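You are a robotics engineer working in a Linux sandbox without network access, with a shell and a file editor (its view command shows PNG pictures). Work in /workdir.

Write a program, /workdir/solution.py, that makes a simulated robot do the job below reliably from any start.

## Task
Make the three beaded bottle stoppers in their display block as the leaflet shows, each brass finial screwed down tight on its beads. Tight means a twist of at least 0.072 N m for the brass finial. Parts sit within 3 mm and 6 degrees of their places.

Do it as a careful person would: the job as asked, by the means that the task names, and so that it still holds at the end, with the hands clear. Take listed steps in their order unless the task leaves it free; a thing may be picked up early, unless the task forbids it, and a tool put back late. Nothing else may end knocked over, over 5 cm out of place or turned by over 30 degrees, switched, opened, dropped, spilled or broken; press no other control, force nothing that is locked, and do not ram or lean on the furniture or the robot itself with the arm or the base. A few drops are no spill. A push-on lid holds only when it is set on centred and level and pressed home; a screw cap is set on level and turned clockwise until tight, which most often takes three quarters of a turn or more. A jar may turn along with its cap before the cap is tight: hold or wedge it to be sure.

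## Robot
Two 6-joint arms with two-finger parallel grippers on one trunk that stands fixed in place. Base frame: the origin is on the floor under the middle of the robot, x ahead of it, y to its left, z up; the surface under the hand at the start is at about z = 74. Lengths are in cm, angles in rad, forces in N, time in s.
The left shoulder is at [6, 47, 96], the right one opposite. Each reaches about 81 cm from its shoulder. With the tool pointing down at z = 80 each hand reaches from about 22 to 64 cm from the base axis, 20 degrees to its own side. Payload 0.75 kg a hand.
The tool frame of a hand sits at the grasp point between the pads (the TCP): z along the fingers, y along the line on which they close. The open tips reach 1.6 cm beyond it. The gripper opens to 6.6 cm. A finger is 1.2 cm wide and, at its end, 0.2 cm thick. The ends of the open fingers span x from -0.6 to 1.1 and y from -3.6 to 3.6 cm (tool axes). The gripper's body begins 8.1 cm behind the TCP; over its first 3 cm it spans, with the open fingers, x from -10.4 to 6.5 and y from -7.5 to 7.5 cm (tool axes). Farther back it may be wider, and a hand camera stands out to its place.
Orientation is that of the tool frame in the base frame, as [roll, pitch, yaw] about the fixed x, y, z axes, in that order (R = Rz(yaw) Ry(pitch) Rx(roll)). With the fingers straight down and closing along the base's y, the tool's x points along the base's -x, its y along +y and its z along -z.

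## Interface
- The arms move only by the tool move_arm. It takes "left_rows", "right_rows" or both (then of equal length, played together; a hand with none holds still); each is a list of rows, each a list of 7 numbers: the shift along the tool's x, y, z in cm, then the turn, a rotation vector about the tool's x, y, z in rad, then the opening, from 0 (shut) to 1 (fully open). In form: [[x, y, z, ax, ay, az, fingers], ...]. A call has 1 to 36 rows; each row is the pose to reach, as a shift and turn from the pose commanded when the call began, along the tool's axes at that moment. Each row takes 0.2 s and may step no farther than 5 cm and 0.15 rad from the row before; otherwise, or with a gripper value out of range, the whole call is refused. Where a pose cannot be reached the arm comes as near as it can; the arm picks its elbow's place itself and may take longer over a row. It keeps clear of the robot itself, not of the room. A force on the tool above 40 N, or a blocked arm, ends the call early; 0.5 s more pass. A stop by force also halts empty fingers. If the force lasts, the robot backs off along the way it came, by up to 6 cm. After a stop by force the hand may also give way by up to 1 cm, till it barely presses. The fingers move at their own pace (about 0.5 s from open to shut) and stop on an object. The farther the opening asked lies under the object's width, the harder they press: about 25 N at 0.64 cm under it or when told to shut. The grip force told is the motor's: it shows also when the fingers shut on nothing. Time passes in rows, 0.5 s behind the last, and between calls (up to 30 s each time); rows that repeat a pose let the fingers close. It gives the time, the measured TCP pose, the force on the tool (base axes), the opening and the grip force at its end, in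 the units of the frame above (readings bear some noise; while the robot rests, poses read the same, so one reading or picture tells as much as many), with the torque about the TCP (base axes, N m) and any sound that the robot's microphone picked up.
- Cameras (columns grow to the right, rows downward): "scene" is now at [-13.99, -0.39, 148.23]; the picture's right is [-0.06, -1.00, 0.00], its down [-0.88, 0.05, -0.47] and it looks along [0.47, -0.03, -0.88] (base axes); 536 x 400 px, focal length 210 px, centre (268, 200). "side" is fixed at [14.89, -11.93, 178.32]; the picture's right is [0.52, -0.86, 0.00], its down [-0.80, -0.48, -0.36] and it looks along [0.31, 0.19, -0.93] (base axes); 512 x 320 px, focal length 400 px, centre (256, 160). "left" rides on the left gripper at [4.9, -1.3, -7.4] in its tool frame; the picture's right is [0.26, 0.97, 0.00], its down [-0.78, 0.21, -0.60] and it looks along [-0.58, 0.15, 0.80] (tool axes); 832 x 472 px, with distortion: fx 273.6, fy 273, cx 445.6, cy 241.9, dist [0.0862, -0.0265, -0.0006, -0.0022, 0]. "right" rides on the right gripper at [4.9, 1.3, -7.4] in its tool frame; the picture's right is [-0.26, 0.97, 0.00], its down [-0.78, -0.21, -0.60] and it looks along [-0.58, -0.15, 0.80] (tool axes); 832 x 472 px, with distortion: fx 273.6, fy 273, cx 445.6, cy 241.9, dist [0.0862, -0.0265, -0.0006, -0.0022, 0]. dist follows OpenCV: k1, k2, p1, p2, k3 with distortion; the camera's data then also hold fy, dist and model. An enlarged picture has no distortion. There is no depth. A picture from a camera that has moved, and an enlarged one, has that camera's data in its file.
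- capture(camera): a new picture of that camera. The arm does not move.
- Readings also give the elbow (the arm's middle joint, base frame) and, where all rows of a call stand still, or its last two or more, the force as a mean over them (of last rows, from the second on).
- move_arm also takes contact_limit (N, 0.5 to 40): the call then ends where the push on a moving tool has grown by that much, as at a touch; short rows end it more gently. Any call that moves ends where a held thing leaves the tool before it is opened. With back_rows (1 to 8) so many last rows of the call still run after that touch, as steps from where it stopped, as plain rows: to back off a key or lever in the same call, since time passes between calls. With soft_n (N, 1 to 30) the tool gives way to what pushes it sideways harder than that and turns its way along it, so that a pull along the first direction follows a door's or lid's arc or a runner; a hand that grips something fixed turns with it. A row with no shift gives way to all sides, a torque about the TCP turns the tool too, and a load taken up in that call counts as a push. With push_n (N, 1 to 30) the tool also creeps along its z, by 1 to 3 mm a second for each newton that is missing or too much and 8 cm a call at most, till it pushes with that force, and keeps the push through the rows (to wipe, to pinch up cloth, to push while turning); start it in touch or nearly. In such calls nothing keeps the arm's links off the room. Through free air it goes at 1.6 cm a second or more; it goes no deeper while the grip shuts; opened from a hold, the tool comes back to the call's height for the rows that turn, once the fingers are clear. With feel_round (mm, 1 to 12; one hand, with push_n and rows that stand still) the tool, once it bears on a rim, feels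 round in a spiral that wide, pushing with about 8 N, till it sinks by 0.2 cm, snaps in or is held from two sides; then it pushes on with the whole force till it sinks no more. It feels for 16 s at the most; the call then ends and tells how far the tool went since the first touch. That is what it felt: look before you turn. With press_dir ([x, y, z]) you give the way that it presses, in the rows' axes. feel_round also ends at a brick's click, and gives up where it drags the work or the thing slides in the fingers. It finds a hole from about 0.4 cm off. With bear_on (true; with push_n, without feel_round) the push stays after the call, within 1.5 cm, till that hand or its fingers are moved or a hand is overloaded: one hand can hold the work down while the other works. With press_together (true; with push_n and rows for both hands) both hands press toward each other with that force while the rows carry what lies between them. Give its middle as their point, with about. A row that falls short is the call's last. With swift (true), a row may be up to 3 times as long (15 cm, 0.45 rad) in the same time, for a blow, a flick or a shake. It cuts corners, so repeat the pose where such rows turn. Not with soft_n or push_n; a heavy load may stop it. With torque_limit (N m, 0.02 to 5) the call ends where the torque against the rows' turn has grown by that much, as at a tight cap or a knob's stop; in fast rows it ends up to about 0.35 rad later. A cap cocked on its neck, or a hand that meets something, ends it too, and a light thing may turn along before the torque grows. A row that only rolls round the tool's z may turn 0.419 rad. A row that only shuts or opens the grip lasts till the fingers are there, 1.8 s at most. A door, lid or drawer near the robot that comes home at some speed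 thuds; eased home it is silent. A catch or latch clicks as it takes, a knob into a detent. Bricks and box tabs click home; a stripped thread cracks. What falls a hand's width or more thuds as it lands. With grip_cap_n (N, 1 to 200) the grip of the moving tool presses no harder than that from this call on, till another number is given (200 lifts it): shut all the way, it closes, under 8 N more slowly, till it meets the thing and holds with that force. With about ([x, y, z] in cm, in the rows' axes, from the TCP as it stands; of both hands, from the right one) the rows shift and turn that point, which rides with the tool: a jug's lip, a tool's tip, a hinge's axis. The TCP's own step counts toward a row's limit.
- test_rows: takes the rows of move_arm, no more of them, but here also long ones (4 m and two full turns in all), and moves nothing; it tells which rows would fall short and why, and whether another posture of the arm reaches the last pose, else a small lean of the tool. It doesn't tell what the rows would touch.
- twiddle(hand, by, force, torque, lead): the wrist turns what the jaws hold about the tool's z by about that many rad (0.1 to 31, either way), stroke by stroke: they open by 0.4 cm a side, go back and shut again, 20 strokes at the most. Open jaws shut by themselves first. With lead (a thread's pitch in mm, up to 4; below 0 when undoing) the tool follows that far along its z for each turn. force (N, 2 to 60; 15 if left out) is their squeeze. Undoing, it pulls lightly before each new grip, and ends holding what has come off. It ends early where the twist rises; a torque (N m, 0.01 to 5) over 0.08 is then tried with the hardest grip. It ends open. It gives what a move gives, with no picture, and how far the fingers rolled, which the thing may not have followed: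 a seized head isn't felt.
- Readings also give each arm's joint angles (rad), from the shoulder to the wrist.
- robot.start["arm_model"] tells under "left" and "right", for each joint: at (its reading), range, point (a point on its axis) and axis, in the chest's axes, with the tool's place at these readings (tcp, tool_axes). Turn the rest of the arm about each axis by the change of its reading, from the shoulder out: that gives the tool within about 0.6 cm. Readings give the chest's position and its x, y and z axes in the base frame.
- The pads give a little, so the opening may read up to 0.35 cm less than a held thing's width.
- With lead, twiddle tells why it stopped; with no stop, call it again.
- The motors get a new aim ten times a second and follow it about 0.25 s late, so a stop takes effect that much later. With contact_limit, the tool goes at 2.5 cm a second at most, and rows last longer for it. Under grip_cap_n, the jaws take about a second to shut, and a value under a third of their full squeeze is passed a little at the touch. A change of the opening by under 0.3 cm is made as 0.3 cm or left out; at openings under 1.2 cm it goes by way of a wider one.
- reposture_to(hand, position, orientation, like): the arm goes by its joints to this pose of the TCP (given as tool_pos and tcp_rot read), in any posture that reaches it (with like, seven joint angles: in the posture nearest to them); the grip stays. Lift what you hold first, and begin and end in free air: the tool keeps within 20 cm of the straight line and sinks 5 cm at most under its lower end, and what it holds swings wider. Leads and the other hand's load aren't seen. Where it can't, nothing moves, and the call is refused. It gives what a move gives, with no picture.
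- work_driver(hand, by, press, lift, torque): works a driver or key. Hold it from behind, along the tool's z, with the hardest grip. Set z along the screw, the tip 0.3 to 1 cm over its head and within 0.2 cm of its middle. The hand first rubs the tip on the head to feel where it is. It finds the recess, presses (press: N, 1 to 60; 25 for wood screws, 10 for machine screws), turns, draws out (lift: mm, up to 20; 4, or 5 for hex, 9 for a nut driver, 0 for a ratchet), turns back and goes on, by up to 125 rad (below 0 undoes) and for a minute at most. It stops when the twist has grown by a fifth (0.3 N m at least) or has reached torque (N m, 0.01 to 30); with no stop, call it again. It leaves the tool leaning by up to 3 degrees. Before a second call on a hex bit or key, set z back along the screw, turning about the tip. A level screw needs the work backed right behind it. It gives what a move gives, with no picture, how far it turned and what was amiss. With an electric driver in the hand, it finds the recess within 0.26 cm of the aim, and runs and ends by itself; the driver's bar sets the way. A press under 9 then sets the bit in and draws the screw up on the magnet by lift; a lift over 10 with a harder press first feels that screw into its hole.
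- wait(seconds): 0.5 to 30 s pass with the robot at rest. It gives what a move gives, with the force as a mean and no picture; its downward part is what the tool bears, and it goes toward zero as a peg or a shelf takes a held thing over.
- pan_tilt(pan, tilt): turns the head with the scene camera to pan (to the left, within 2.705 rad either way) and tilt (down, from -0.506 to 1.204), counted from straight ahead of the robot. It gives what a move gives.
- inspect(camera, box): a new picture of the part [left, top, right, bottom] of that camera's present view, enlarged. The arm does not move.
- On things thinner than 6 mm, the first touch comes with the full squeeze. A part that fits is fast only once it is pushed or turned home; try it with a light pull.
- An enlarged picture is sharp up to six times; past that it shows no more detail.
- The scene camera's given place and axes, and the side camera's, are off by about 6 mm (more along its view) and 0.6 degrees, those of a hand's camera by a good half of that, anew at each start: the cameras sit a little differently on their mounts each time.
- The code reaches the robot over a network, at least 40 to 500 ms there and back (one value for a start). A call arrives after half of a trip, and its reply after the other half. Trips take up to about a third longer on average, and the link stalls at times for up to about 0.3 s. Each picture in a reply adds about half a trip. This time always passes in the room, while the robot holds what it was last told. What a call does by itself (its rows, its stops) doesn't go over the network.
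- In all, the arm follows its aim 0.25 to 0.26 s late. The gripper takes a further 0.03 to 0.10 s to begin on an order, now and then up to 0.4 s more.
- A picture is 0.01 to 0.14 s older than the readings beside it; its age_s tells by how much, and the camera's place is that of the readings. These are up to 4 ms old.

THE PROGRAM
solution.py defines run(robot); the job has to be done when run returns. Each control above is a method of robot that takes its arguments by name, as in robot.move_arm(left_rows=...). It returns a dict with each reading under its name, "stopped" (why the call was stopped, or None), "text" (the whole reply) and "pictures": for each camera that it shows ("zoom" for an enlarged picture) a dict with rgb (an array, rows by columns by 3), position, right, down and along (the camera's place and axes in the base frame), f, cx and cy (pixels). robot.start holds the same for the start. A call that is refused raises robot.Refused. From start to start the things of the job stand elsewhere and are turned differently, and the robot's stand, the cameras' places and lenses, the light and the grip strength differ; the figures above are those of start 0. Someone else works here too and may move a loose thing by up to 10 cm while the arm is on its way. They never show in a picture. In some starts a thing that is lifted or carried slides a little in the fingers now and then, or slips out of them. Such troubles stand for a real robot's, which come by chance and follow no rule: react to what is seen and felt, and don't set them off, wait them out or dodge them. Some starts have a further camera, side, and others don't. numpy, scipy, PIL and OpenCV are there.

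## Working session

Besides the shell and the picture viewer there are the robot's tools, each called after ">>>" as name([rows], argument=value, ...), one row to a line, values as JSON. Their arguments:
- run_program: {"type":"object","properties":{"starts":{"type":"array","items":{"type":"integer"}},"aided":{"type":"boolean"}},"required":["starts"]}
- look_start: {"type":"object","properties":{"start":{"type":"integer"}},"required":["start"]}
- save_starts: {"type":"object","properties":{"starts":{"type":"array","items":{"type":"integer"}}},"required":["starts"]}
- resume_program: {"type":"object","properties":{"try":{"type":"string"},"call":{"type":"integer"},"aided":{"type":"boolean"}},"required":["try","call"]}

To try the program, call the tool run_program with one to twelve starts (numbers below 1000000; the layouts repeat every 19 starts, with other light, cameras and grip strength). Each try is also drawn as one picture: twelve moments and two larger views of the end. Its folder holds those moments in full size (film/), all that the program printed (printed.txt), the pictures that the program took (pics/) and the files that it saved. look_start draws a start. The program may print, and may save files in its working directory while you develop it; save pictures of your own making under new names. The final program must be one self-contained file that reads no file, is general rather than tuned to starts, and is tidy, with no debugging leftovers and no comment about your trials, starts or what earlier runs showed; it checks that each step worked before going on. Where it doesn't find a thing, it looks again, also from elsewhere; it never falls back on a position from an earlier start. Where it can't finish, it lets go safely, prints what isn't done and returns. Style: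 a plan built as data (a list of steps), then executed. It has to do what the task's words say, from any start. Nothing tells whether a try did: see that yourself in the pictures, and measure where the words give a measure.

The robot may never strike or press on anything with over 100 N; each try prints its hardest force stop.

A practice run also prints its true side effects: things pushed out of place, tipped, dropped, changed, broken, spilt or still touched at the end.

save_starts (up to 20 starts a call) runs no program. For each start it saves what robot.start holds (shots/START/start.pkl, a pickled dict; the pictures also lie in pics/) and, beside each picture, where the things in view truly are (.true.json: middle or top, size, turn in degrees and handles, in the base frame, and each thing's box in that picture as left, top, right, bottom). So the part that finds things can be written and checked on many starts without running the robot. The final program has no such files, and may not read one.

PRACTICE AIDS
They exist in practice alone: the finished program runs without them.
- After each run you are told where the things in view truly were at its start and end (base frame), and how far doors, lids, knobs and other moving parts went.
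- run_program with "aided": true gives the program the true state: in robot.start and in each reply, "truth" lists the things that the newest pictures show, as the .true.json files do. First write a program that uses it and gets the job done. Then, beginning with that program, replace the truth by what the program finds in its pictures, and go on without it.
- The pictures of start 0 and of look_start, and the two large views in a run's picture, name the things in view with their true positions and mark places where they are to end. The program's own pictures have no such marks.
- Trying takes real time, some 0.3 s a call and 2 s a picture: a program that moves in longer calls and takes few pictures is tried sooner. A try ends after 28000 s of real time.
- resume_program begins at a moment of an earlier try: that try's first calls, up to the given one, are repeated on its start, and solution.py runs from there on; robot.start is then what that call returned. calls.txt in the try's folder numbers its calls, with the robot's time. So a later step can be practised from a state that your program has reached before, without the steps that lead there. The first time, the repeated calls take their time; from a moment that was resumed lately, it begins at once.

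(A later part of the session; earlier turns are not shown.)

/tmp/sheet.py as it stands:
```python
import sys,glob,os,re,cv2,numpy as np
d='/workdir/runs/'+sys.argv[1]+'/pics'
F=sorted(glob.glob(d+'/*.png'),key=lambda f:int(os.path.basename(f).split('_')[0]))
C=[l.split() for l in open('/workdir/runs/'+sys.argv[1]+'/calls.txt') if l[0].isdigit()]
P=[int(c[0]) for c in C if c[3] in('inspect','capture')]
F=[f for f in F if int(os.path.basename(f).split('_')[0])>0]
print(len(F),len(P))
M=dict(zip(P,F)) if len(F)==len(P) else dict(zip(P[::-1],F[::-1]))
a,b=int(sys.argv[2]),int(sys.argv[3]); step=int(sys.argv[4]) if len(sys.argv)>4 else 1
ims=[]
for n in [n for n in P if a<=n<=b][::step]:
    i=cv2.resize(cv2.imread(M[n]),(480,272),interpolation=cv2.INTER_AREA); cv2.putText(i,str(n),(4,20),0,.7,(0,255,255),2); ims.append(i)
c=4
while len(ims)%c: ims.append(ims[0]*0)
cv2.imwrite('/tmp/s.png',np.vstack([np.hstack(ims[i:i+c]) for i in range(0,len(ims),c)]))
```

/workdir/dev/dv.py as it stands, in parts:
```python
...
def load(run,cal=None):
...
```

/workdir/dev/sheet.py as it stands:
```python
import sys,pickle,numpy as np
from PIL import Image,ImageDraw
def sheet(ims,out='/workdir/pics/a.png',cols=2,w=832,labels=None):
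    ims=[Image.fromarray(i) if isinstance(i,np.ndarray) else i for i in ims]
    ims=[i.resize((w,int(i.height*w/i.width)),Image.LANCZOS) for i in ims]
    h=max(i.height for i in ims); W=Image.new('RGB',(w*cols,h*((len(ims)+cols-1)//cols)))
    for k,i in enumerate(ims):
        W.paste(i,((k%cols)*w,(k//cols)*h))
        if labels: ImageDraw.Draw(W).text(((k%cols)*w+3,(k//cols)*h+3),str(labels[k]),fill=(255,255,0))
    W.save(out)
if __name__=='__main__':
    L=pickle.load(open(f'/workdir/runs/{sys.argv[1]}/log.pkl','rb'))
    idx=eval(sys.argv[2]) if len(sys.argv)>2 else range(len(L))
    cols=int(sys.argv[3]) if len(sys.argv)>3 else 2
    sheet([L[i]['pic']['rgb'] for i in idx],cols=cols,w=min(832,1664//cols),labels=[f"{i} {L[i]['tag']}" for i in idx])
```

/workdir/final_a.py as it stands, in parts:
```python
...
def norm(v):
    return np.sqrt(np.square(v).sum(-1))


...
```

View /tmp/s.png

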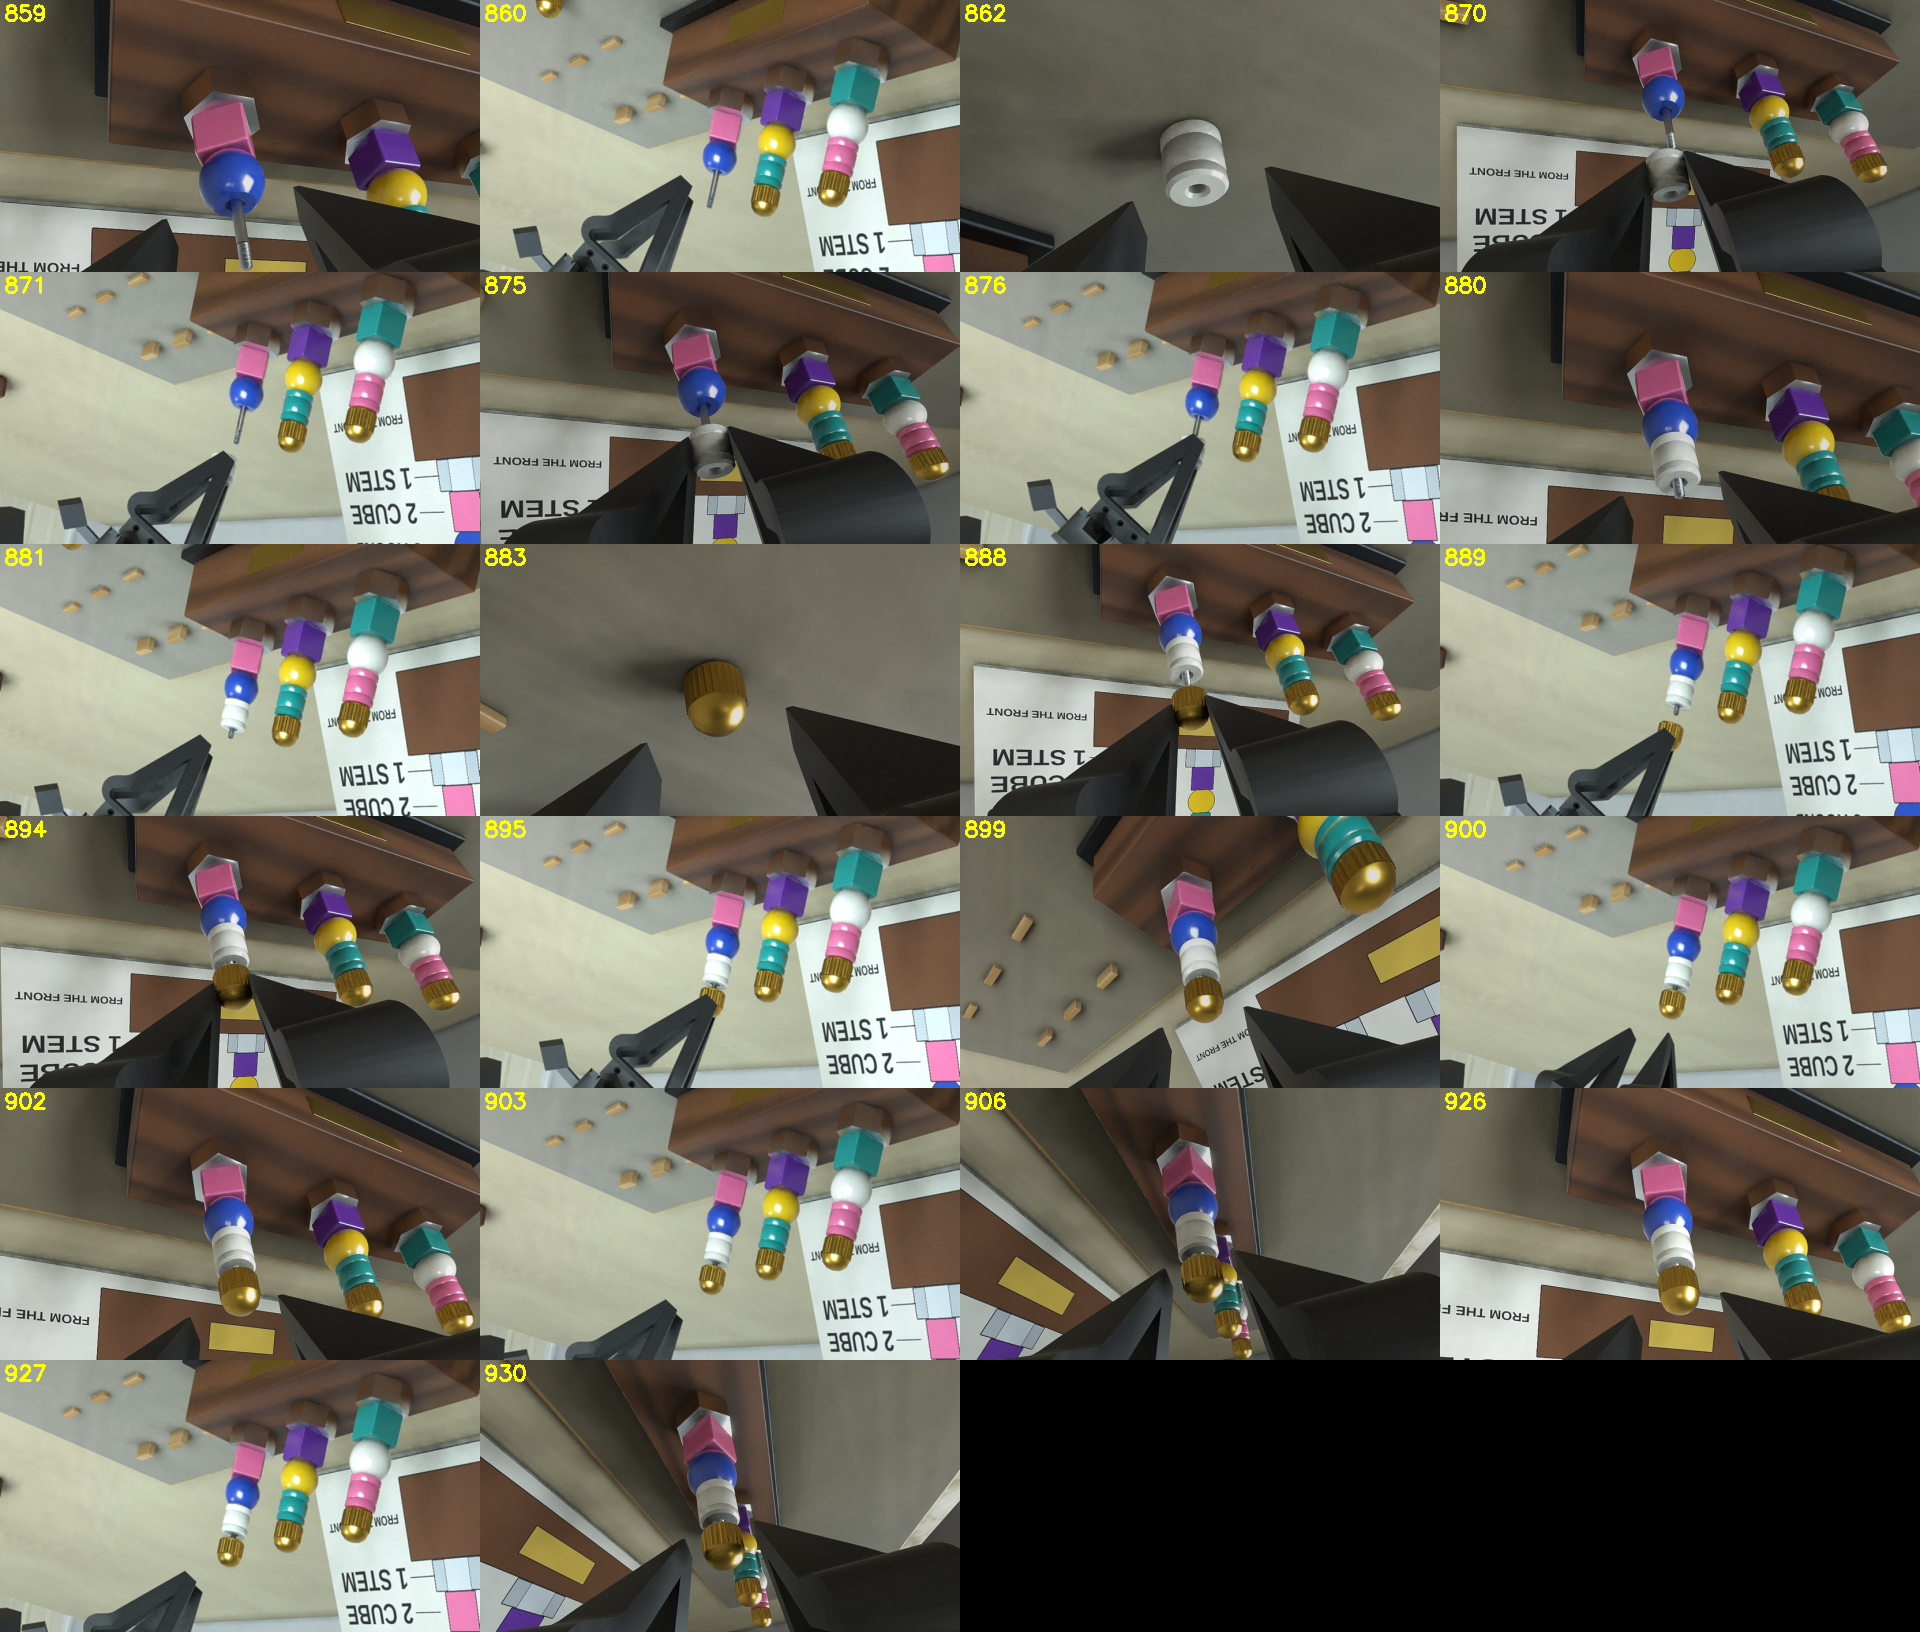

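```bash
cd /workdir; echo holds; cat runs/0{3,4}*/log.txt 2>/dev/null | grep "   hold" | awk '{print $(NF-1)}' | sort -n | uniq -c | awk '{printf "%s:%s ", $2,$1}'; echo; echo finial picks; cat runs/0{2,3,4}*/log.txt 2>/dev/null | grep "gripped brass" | awk '{print $6}' | sort -n | uniq -c | awk '{printf "%s:%s ", $2,$1}'; echo; echo barrel picks;  cat runs/0{2,3,4}*/log.txt 2>/dev/null | grep "gripped .* barrel" | awk '{print $6}' | sort -n | uniq -c | awk '{printf "%s:%s ", $2,$1}'; echo; grep -h "swings" runs/048_*/log.txt | sed 's/.*)\] //' | head -50; grep -n "stop" runs/049_start126/calls.txt | head; sed -n '1,3p' runs/049_start126/calls.txt
```

```text
holds
0.0:1 1.38:4 1.4:4 1.41:1 1.42:1 1.43:182 1.44:648 1.45:422 1.46:428 1.47:236 1.48:652 1.49:434 1.5:366 1.51:151 1.52:135 1.53:3 1.54:2 1.56:4 1.61:1 
finial picks
1.4:1 1.43:3 1.44:19 1.45:14 1.46:16 1.47:11 1.48:25 1.49:10 1.5:12 1.51:5 1.52:5 1.66:1 1.77:1 
barrel picks
1.54:2 1.55:4 1.56:18 1.57:16 1.58:14 1.59:8 1.6:5 1.61:8 1.62:5 1.63:7 1.64:1 1.65:6 1.66:11 1.67:2 1.68:10 1.69:1 1.7:1 
right [ 0.38  0.32 -0.87]
left [ 0.38 -0.32 -0.87]
right [ 0.41  0.29 -0.87]
left [ 0.45 -0.46 -0.77]
left [ 0.38 -0.32 -0.87]
right [ 0.38  0.33 -0.87]
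right [ 0.34  0.36 -0.87]
left [ 0.34 -0.37 -0.87]
right [ 0.37  0.33 -0.87]
left [ 0.45 -0.46 -0.77]
left [ 0.38 -0.33 -0.87]
right [ 0.38  0.33 -0.87]
left [ 0.43 -0.25 -0.87]
left [ 0.46 -0.19 -0.87]
left [ 0.41 -0.29 -0.87]
right [ 0.38  0.32 -0.87]
left [ 0.49 -0.42 -0.77]
right [ 0.41  0.29 -0.87]
right [ 0.35  0.36 -0.87]
left [ 0.34 -0.36 -0.87]
right [ 0.38  0.33 -0.87]
right [ 0.49  0.41 -0.77]
left [ 0.49 -0.42 -0.77]
right [ 0.41  0.29 -0.87]
left [ 0.45 -0.46 -0.77]
left [ 0.38 -0.32 -0.87]
right [ 0.37  0.33 -0.87]
left [ 0.4  -0.31 -0.87]
left [ 0.42 -0.26 -0.87]
left [ 0.37 -0.34 -0.87]
right [ 0.49  0.41 -0.77]
left [ 0.48 -0.42 -0.77]
right [ 0.41  0.29 -0.87]
left [ 0.45 -0.45 -0.77]
left [ 0.38 -0.32 -0.87]
right [ 0.37  0.33 -0.87]
1 0.9 s reposture_to
2 2.0 s reposture_to
3 6.8 s move_arm
```

```bash
cd /workdir; python3 /tmp/sheet.py 049_start125 140 1243 14
```

```text
329 329
```

View /tmp/s.png

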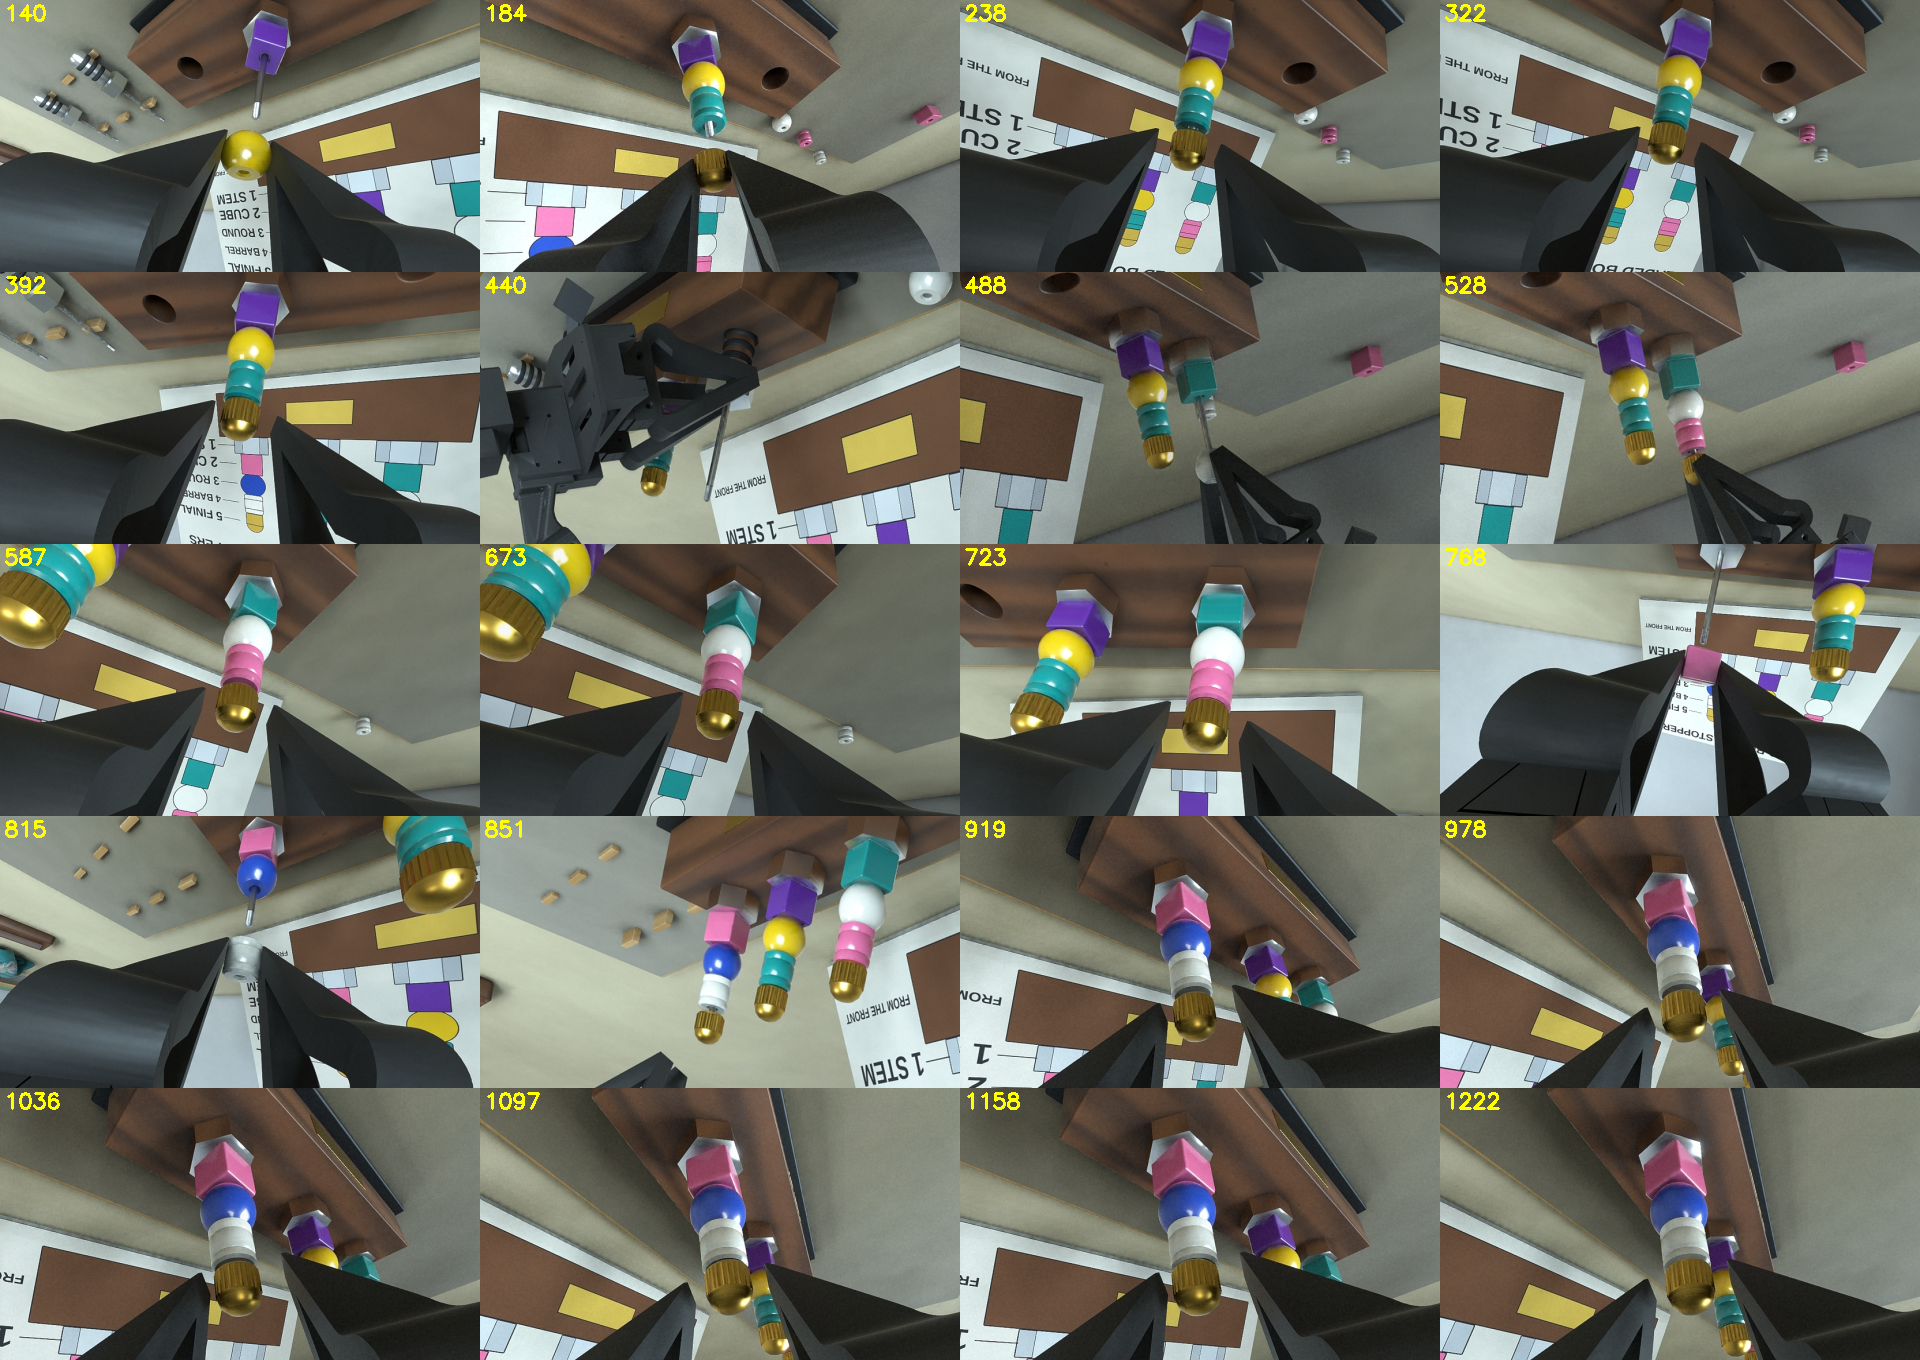

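```bash
cd /workdir; for s in 111 112 113 114 115 116 118 119 120 125 126 129; do echo -n "$s: "; grep reposture runs/049_start$s/calls.txt | awk '$1>2{printf "%s(%s) ", $1,$2}'; echo; done; n=$(grep reposture runs/049_start126/calls.txt | awk '$1>400{print $1; exit}'); sed -n "$((n-16)),$((n+24))p" runs/049_start126/calls.txt | awk '{printf "%s:%s:%s  ", $1,$2,substr($4,1,4)}'; python3 /tmp/sheet.py 049_start126 $((n-16)) $((n+36)); ls runs/049_start126/film
```

```text
111: 947(1655.9) 
112: 
113: 
114: 
115: 
116: 
118: 
119: 499(982.0) 
120: 
125: 
126: 560(1137.5) 
129: 
544:1094.3:move  545:1094.7:insp  546:1095.2:insp  547:1097.7:move  548:1099.0:move  549:1100.8:move  550:1101.2:insp  551:1101.7:insp  552:1106.8:move  553:1107.2:insp  554:1119.5:move  555:1119.9:insp  556:1132.6:move  557:1133.9:move  558:1135.1:move  559:1136.5:move  560:1137.5:repo  561:1138.6:move  562:1140.5:move  563:1153.3:move  564:1153.7:insp  565:1169.3:move  566:1170.7:move  567:1172.0:move  568:1173.3:move  569:1174.5:move  570:1176.3:move  571:1181.1:move  572:1182.7:move  573:1184.2:move  574:1185.4:move  575:1187.3:move  576:1189.8:move  577:1190.2:insp  578:1194.0:move  579:1195.2:move  580:1196.5:move  581:1197.7:move  582:1199.6:move  583:1203.5:move  584:1203.8:insp  330 330
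00_0s.png
01_51s.png
02_101s.png
03_196s.png
04_308s.png
05_534s.png
06_869s.png
07_1086s.png
08_1352s.png
09_1665s.png
10_2055s.png
11_2524s.png
```

View /tmp/s.png

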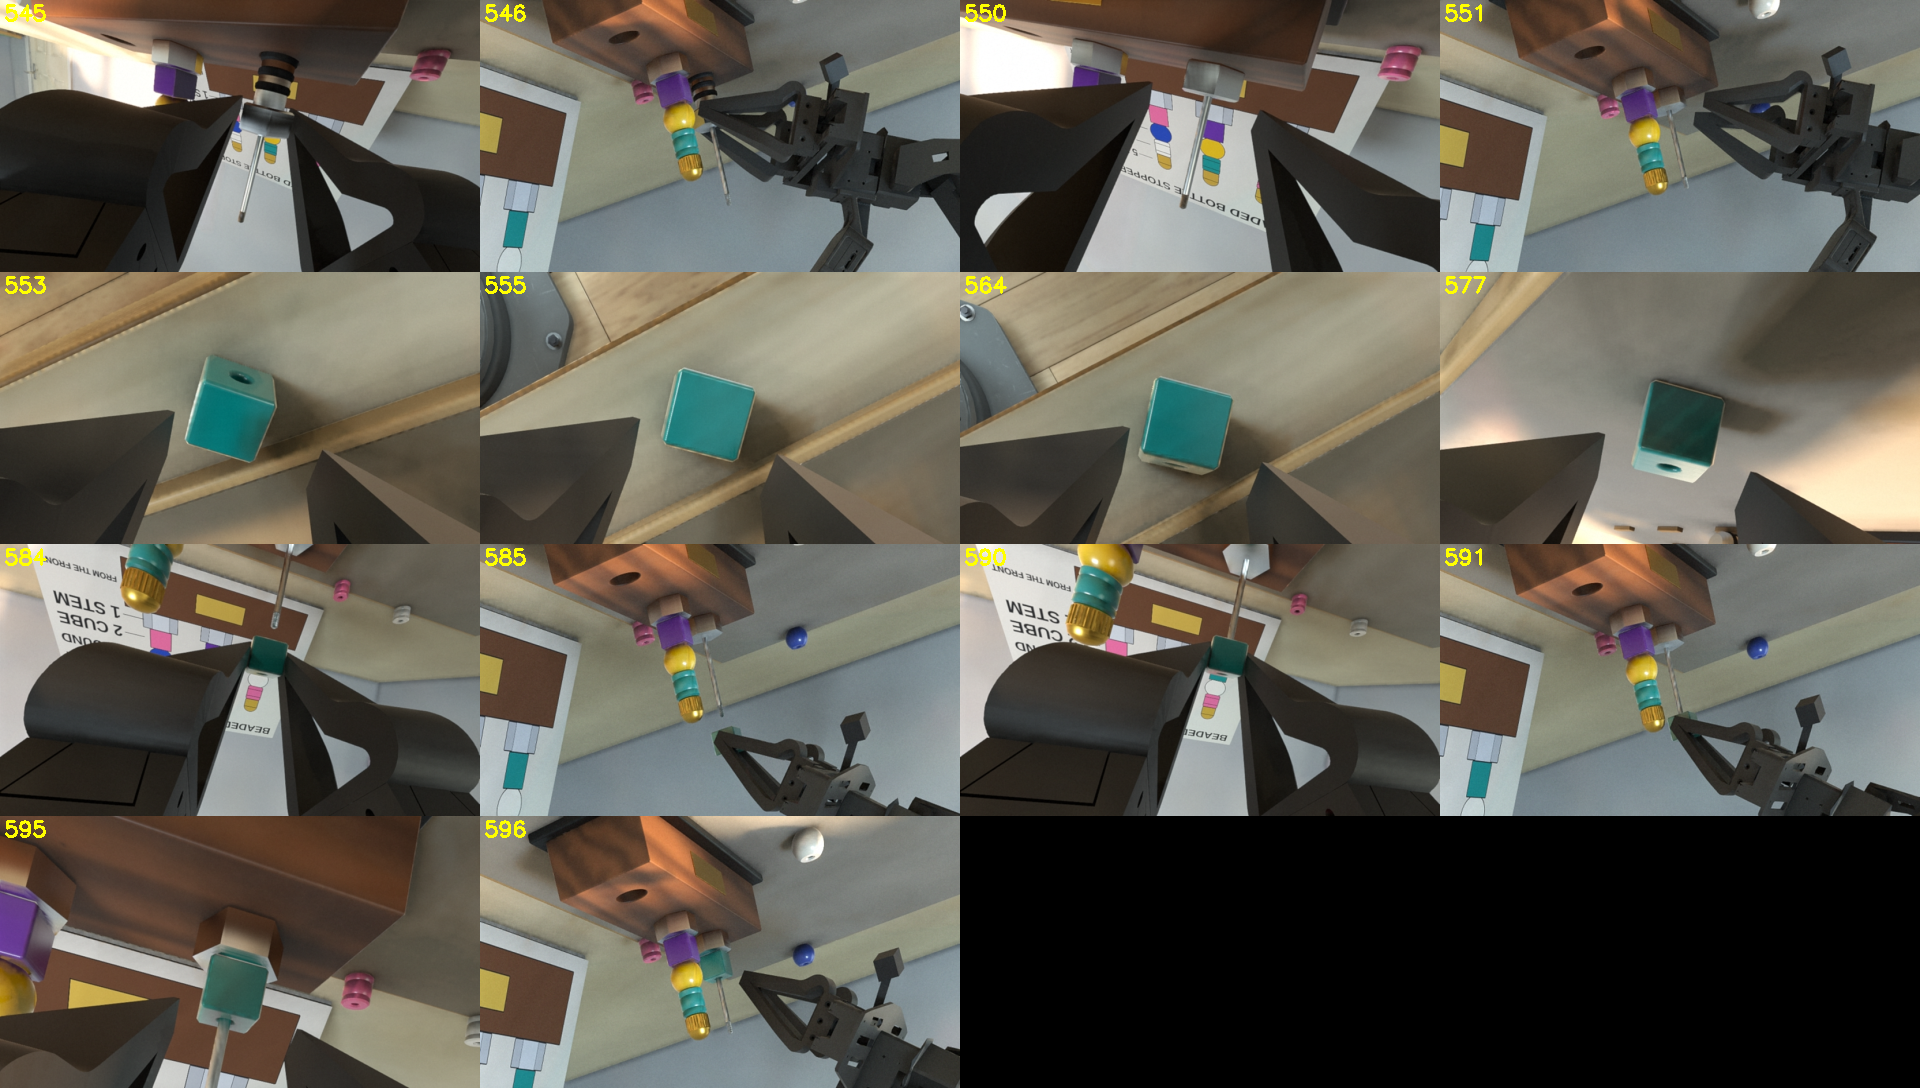

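```bash
cd /workdir/src; sed -n 1,40p dv.py; cat > /tmp/f1.py <<'EOF'
import pickle,glob,numpy as np
F=[];
for d in sorted(glob.glob('/workdir/runs/048_*')):
    L=pickle.load(open(d+'/spy.pkl','rb'))
    L=L if isinstance(L,list) else L['log']
    f=[]
    for n,e in enumerate(L):
        if not isinstance(e,tuple) or e[0]!='move_arm': continue
        nm,a,r=e
        h='left' if 'left_rows' in a else 'right'
        if r[h+'_finger_force']<3 if h+'_finger_force' in r else True: f.append((np.linalg.norm(r[h+'_force']),n))
    f=np.array(f); F.append(f[:,0]); o=np.argsort(-f[:,0])[:4]
    print(d[-8:],len(f),np.percentile(f[:,0],[50,90,99]).round(1),f[o].round(0).tolist())
F=np.concatenate(F); print([(t,int((F>t).sum())) for t in (15,18,20,22,25,28)],len(F))
EOF
python3 /tmp/f1.py
```

```text
# dev helpers
import pickle,time,sys,glob,os
sys.path.insert(0,'/workdir/dev'); sys.path.insert(0,'/workdir/tools')
from sheet import sheet
from truth import truth
np.set_printoptions(precision=2,suppress=True,linewidth=200)
def tpose(t):
    h=(t['yaw']+90)*DEG
    R=about(2,h)@about(1,t['tilt']*DEG)@about(2,np.pi/2)
    return Pose(np.array(t['centre'],float),R)
def shape_of(name):
    for s in (CUBE,ROUND,BARREL,FINIAL,STEM,BLOCK,BOARD):
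        if s.name in name: return s
def draw(view,things,screens=(),img=None,col=(255,0,0),count=400,r=1):
    img=view.rgb.copy() if img is None else img
    P,U,N=outline(things,view,view.screens+list(screens),count)
    for u in U: cv2.circle(img,(int(round(u[0]*16)),int(round(u[1]*16))),int(r*16),col,-1,cv2.LINE_AA,4)
    return img
def old_views(run,s):
    st=pickle.load(open(f'/workdir/shots/{s}/start.pkl','rb'))
    K={h:Kinematics(st['arm_model'][h],np.array(st['chest position'])) for h in HANDS}
    old=pickle.load(open(f'/workdir/dev/cal{s}.pkl','rb'))
    for h in HANDS: K[h].errors=old[h]*np.r_[K[h].signs,np.ones(10)]
    V=[]
    for l in pickle.load(open(f'/workdir/runs/{run}/log.pkl','rb')):
        h=l['cam']
        if h not in HANDS: V.append(None); continue
        v=View(l['pic'],h); r=l['read']; v.tag=l.get('tag'); v.read=r
        T=Pose(np.array(r[h+'_tool_pos']),Rotation.from_euler('xyz',r[h+'_tcp_rot']).as_matrix())
        v.joints=K[h].solve(T,K[h].joints_of(r[h+'_joint angles']),-.1)
        v.pose=K[h].true_camera(v.joints,v.told); v.tool=K[h].tool(v.joints+K[h].bend(v.joints))
        v.fingers=fingers_of(v.pose.inverse()@v.tool,r[h+'_opening']); V.append(v)
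    return V,K
_truth=truth
def truth(s):
    T=_truth(s%19)
    if not any('block' in t['name'] for t in T):
        st=[t for t in T if 'stem' in t['name']]
        T.append(dict(name='display block',centre=[st[0]['centre'][0]-.1,max(t['centre'][1] for t in st)+19,77.3],yaw=-90,tilt=0))
    return T
start101 567 [ 5.7  8.2 10. ] [[12.0, 566.0], [10.0, 565.0], [10.0, 218.0], [10.0, 1078.0]]
start103 466 [ 5.2  7.9 10.2] [[13.0, 192.0], [12.0, 160.0], [12.0, 193.0], [11.0, 295.0]]
start104 438 [3.9 6.3 9.4] [[14.0, 435.0], [13.0, 434.0], [11.0, 765.0], [10.0, 767.0]]
start105 406 [5.1 7.4 8.6] [[9.0, 285.0], [9.0, 587.0], [9.0, 782.0], [9.0, 188.0]]
start107 449 [3.2 4.9 6.9] [[36.0, 439.0], [26.0, 438.0], [24.0, 437.0], [20.0, 436.0]]
start108 591 [5.2 8.2 9.8] [[11.0, 762.0], [10.0, 556.0], [10.0, 726.0], [10.0, 672.0]]
start109 423 [ 4.3  6.3 10.1] [[12.0, 418.0], [12.0, 776.0], [11.0, 416.0], [10.0, 718.0]]
start110 476 [5.5 8.  9.6] [[10.0, 565.0], [10.0, 629.0], [10.0, 707.0], [10.0, 697.0]]
_start95 447 [ 4.9  7.1 13. ] [[26.0, 445.0], [22.0, 444.0], [19.0, 443.0], [14.0, 442.0]]
_start96 452 [4.5 7.2 9.2] [[10.0, 1018.0], [10.0, 957.0], [10.0, 960.0], [9.0, 954.0]]
_start97 504 [5.7 7.6 8.7] [[11.0, 886.0], [10.0, 205.0], [9.0, 194.0], [9.0, 520.0]]
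_start98 457 [4.8 7.2 8.2] [[9.0, 90.0], [9.0, 541.0], [8.0, 233.0], [8.0, 806.0]]
[(15, 7), (18, 7), (20, 6), (22, 5), (25, 3), (28, 1)] 5676
```

```bash
cd /workdir; grep -E "^ 4(3[0-9]|4[0-2]) " runs/048_start107/log.txt | cut -c1-260; echo; grep -E "^ 4(3[6-9]|4[0-8]) " runs/048_start95/log.txt | cut -c1-260; cat > /tmp/f2.py <<'EOF'
import pickle,numpy as np
np.set_printoptions(precision=2,suppress=True,linewidth=200)
for d,a,b in(('107',433,442),('95',439,448)):
    L=pickle.load(open(f'/workdir/runs/048_start{d}/spy.pkl','rb')); L=L if isinstance(L,list) else L['log']
    for n in range(a,b):
        nm,ar,r=L[n]
        if nm!='move_arm': print(n,nm); continue
        h='left' if 'left_rows' in ar else 'right'
        print(n,h,len(ar[h+'_rows']),np.array(ar[h+'_rows'][-1]),np.array(r[h+'_tool_pos']),np.array(r[h+'_force']),r[h+'_opening'],np.array(r[h+'_joint angles']))
EOF
python3 /tmp/f2.py
```

```text
 433  863.7    base [(0.77, array([ 0.02,  0.04, -0.  ])), (0.7, array([0.23, 0.19, 0.1 ]))]
 433  863.7    part 0.61 [-0.07 -0.6   4.25  0.03 -0.05 -0.06]
 433  863.7    confirm 0.61 [ 0.03 -0.05 -0.06]  | true [52.1, 27.9, 81.5] yaw -120.0 tilt 0
 433  863.7 ==== STEP 8 put on the teal cube (left stopper) cpu 158
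 433  863.7 way teal cube L(-42,-20)snug >@34,12(-60,50) L(-60,15) >(-31,15)
 435  883.2 examine teal cube [(0.68, 'teal cube')] [28.04 28.84 74.57] [ 0.07  0.12 -0.48] [-0.76  0.65  0.  ]
 435  883.2 way teal cube L(-41,-25)snug >@34,12(-60,50) L(-60,15) >(-31,15)
 440  906.9 gripped teal cube 1.8 [ 0.11 -0.    1.7 ] [0.01 0.   1.4 ]

 437  714.9    base [(0.8, array([ 0.09, -0.03,  0.05])), (0.63, array([ 0.18, -0.05,  0.07]))]
 437  714.9    part 0.7 [ -0.15   0.13 -20.89   0.03   0.04  -0.02]
 437  714.9    confirm 0.7 [ 0.03  0.04 -0.02]  | true [52.1, 8.0, 81.5] yaw -75.0 tilt 0
 437  714.9 ==== STEP 8 put on the teal cube (left stopper) cpu 153
 437  714.9 way teal cube L(-119,30) >(-45,30)
 441  729.0 examine teal cube [(0.83, 'teal cube')] [32.04 32.15 75.72] [ 0.04 -0.23 -0.13] [0. 0. 1.]
 441  729.0 way teal cube L(-118,30) >(-45,30)
 446  735.6 gripped teal cube 1.82 [ 0.23 -0.02  1.23] [0.22 0.   0.95]
433 inspect
434 left 19 [  9.47 -13.11 -14.15   0.17   1.53   0.21   0.42] [28.88 27.66 79.59] [-0.9  0.9  0.9] 2.79 [ 0.67  0.41  0.    2.02  0.05  1.07 -0.07]
435 inspect
436 left 6 [-0.01  0.37  4.08  0.01  0.09 -0.02  0.42] [28.44 28.28 76.56] [ 1.4 -2.3 20.3] 2.79 [ 0.67  0.53  0.    1.99  0.05  1.06 -0.05]
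437 left 2 [ 0.02 -0.05  0.24 -0.    0.    0.01  0.42] [28.44 28.28 76.56] [ 1.1 -1.3 23.7] 2.79 [ 0.67  0.53  0.    1.99  0.05  1.06 -0.05]
438 left 2 [0.02 0.   0.24 0.   0.   0.   0.42] [28.43 28.28 76.55] [ 1.  -0.8 26. ] 2.82 [ 0.67  0.53  0.    1.99  0.04  1.06 -0.04]
439 left 2 [ 0.02  0.03  0.23  0.    0.   -0.    0.42] [28.43 28.29 76.54] [ 1.2 -0.6 36.3] 2.82 [ 0.67  0.53  0.    2.    0.04  1.06 -0.04]
440 left 1 [0. 0. 0. 0. 0. 0. 0.] [28.32 28.34 76.2 ] [ 0.5 -0.6 24.3] 1.8 [ 0.67  0.54  0.    2.    0.05  1.06 -0.06]
441 left 5 [ 1.02 -0.25 -3.45 -0.   -0.02  0.01  0.  ] [27.84 28.67 78.21] [ 1.7 -1.5 -2. ] 1.8 [ 0.67  0.48  0.    2.    0.05  1.12 -0.07]
439 right 17 [ 19.58  -5.23 -12.96  -0.74  -0.74  -0.47   1.  ] [ 32.14 -41.16 102.79] [ 1.8 -1.9  0.7] 6.6 [-0.45 -0.42  0.    2.4   1.03  1.34 -1.98]
440 left 11 [16.48 -1.73 18.04  0.67  0.45  0.7   0.48] [33.34 34.24 80.19] [-1.9 -0.6  1.7] 3.1 [ 0.11  0.34  0.    2.22  0.66  0.91 -2.41]
441 inspect
442 left 6 [-0.17 -0.53  4.   -0.01 -0.   -0.04  0.48] [32.45 32.6  77.21] [-1.3  4.2 13. ] 3.17 [ 0.17  0.41  0.    2.26  0.77  0.79 -2.46]
443 left 2 [ 0.09  0.57 -0.11 -0.01  0.01  0.01  0.48] [32.51 32.59 77.19] [-6.9  4.9 16.9] 3.1 [ 0.16  0.41  0.    2.25  0.77  0.79 -2.45]
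444 left 2 [-0.05 -0.07  0.16  0.   -0.    0.    0.48] [32.52 32.59 77.19] [-6.6  6.7 20. ] 3.1 [ 0.16  0.42  0.    2.25  0.77  0.79 -2.45]
445 left 2 [-0.01 -0.05  0.13  0.    0.    0.    0.48] [32.53 32.59 77.18] [-7.4  8.1 23.4] 3.1 [ 0.16  0.42  0.    2.25  0.77  0.79 -2.45]
446 left 1 [0. 0. 0. 0. 0. 0. 0.] [32.55 32.54 77.19] [-4.8  6.4 20.9] 1.82 [ 0.16  0.42  0.    2.25  0.77  0.79 -2.45]
447 left 5 [-1.8   0.19 -3.02 -0.01  0.    0.01  0.  ] [32.34 32.21 79.51] [ 0.9 -0.2 -2.9] 1.8 [ 0.18  0.34  0.    2.25  0.71  0.84 -2.38]
```

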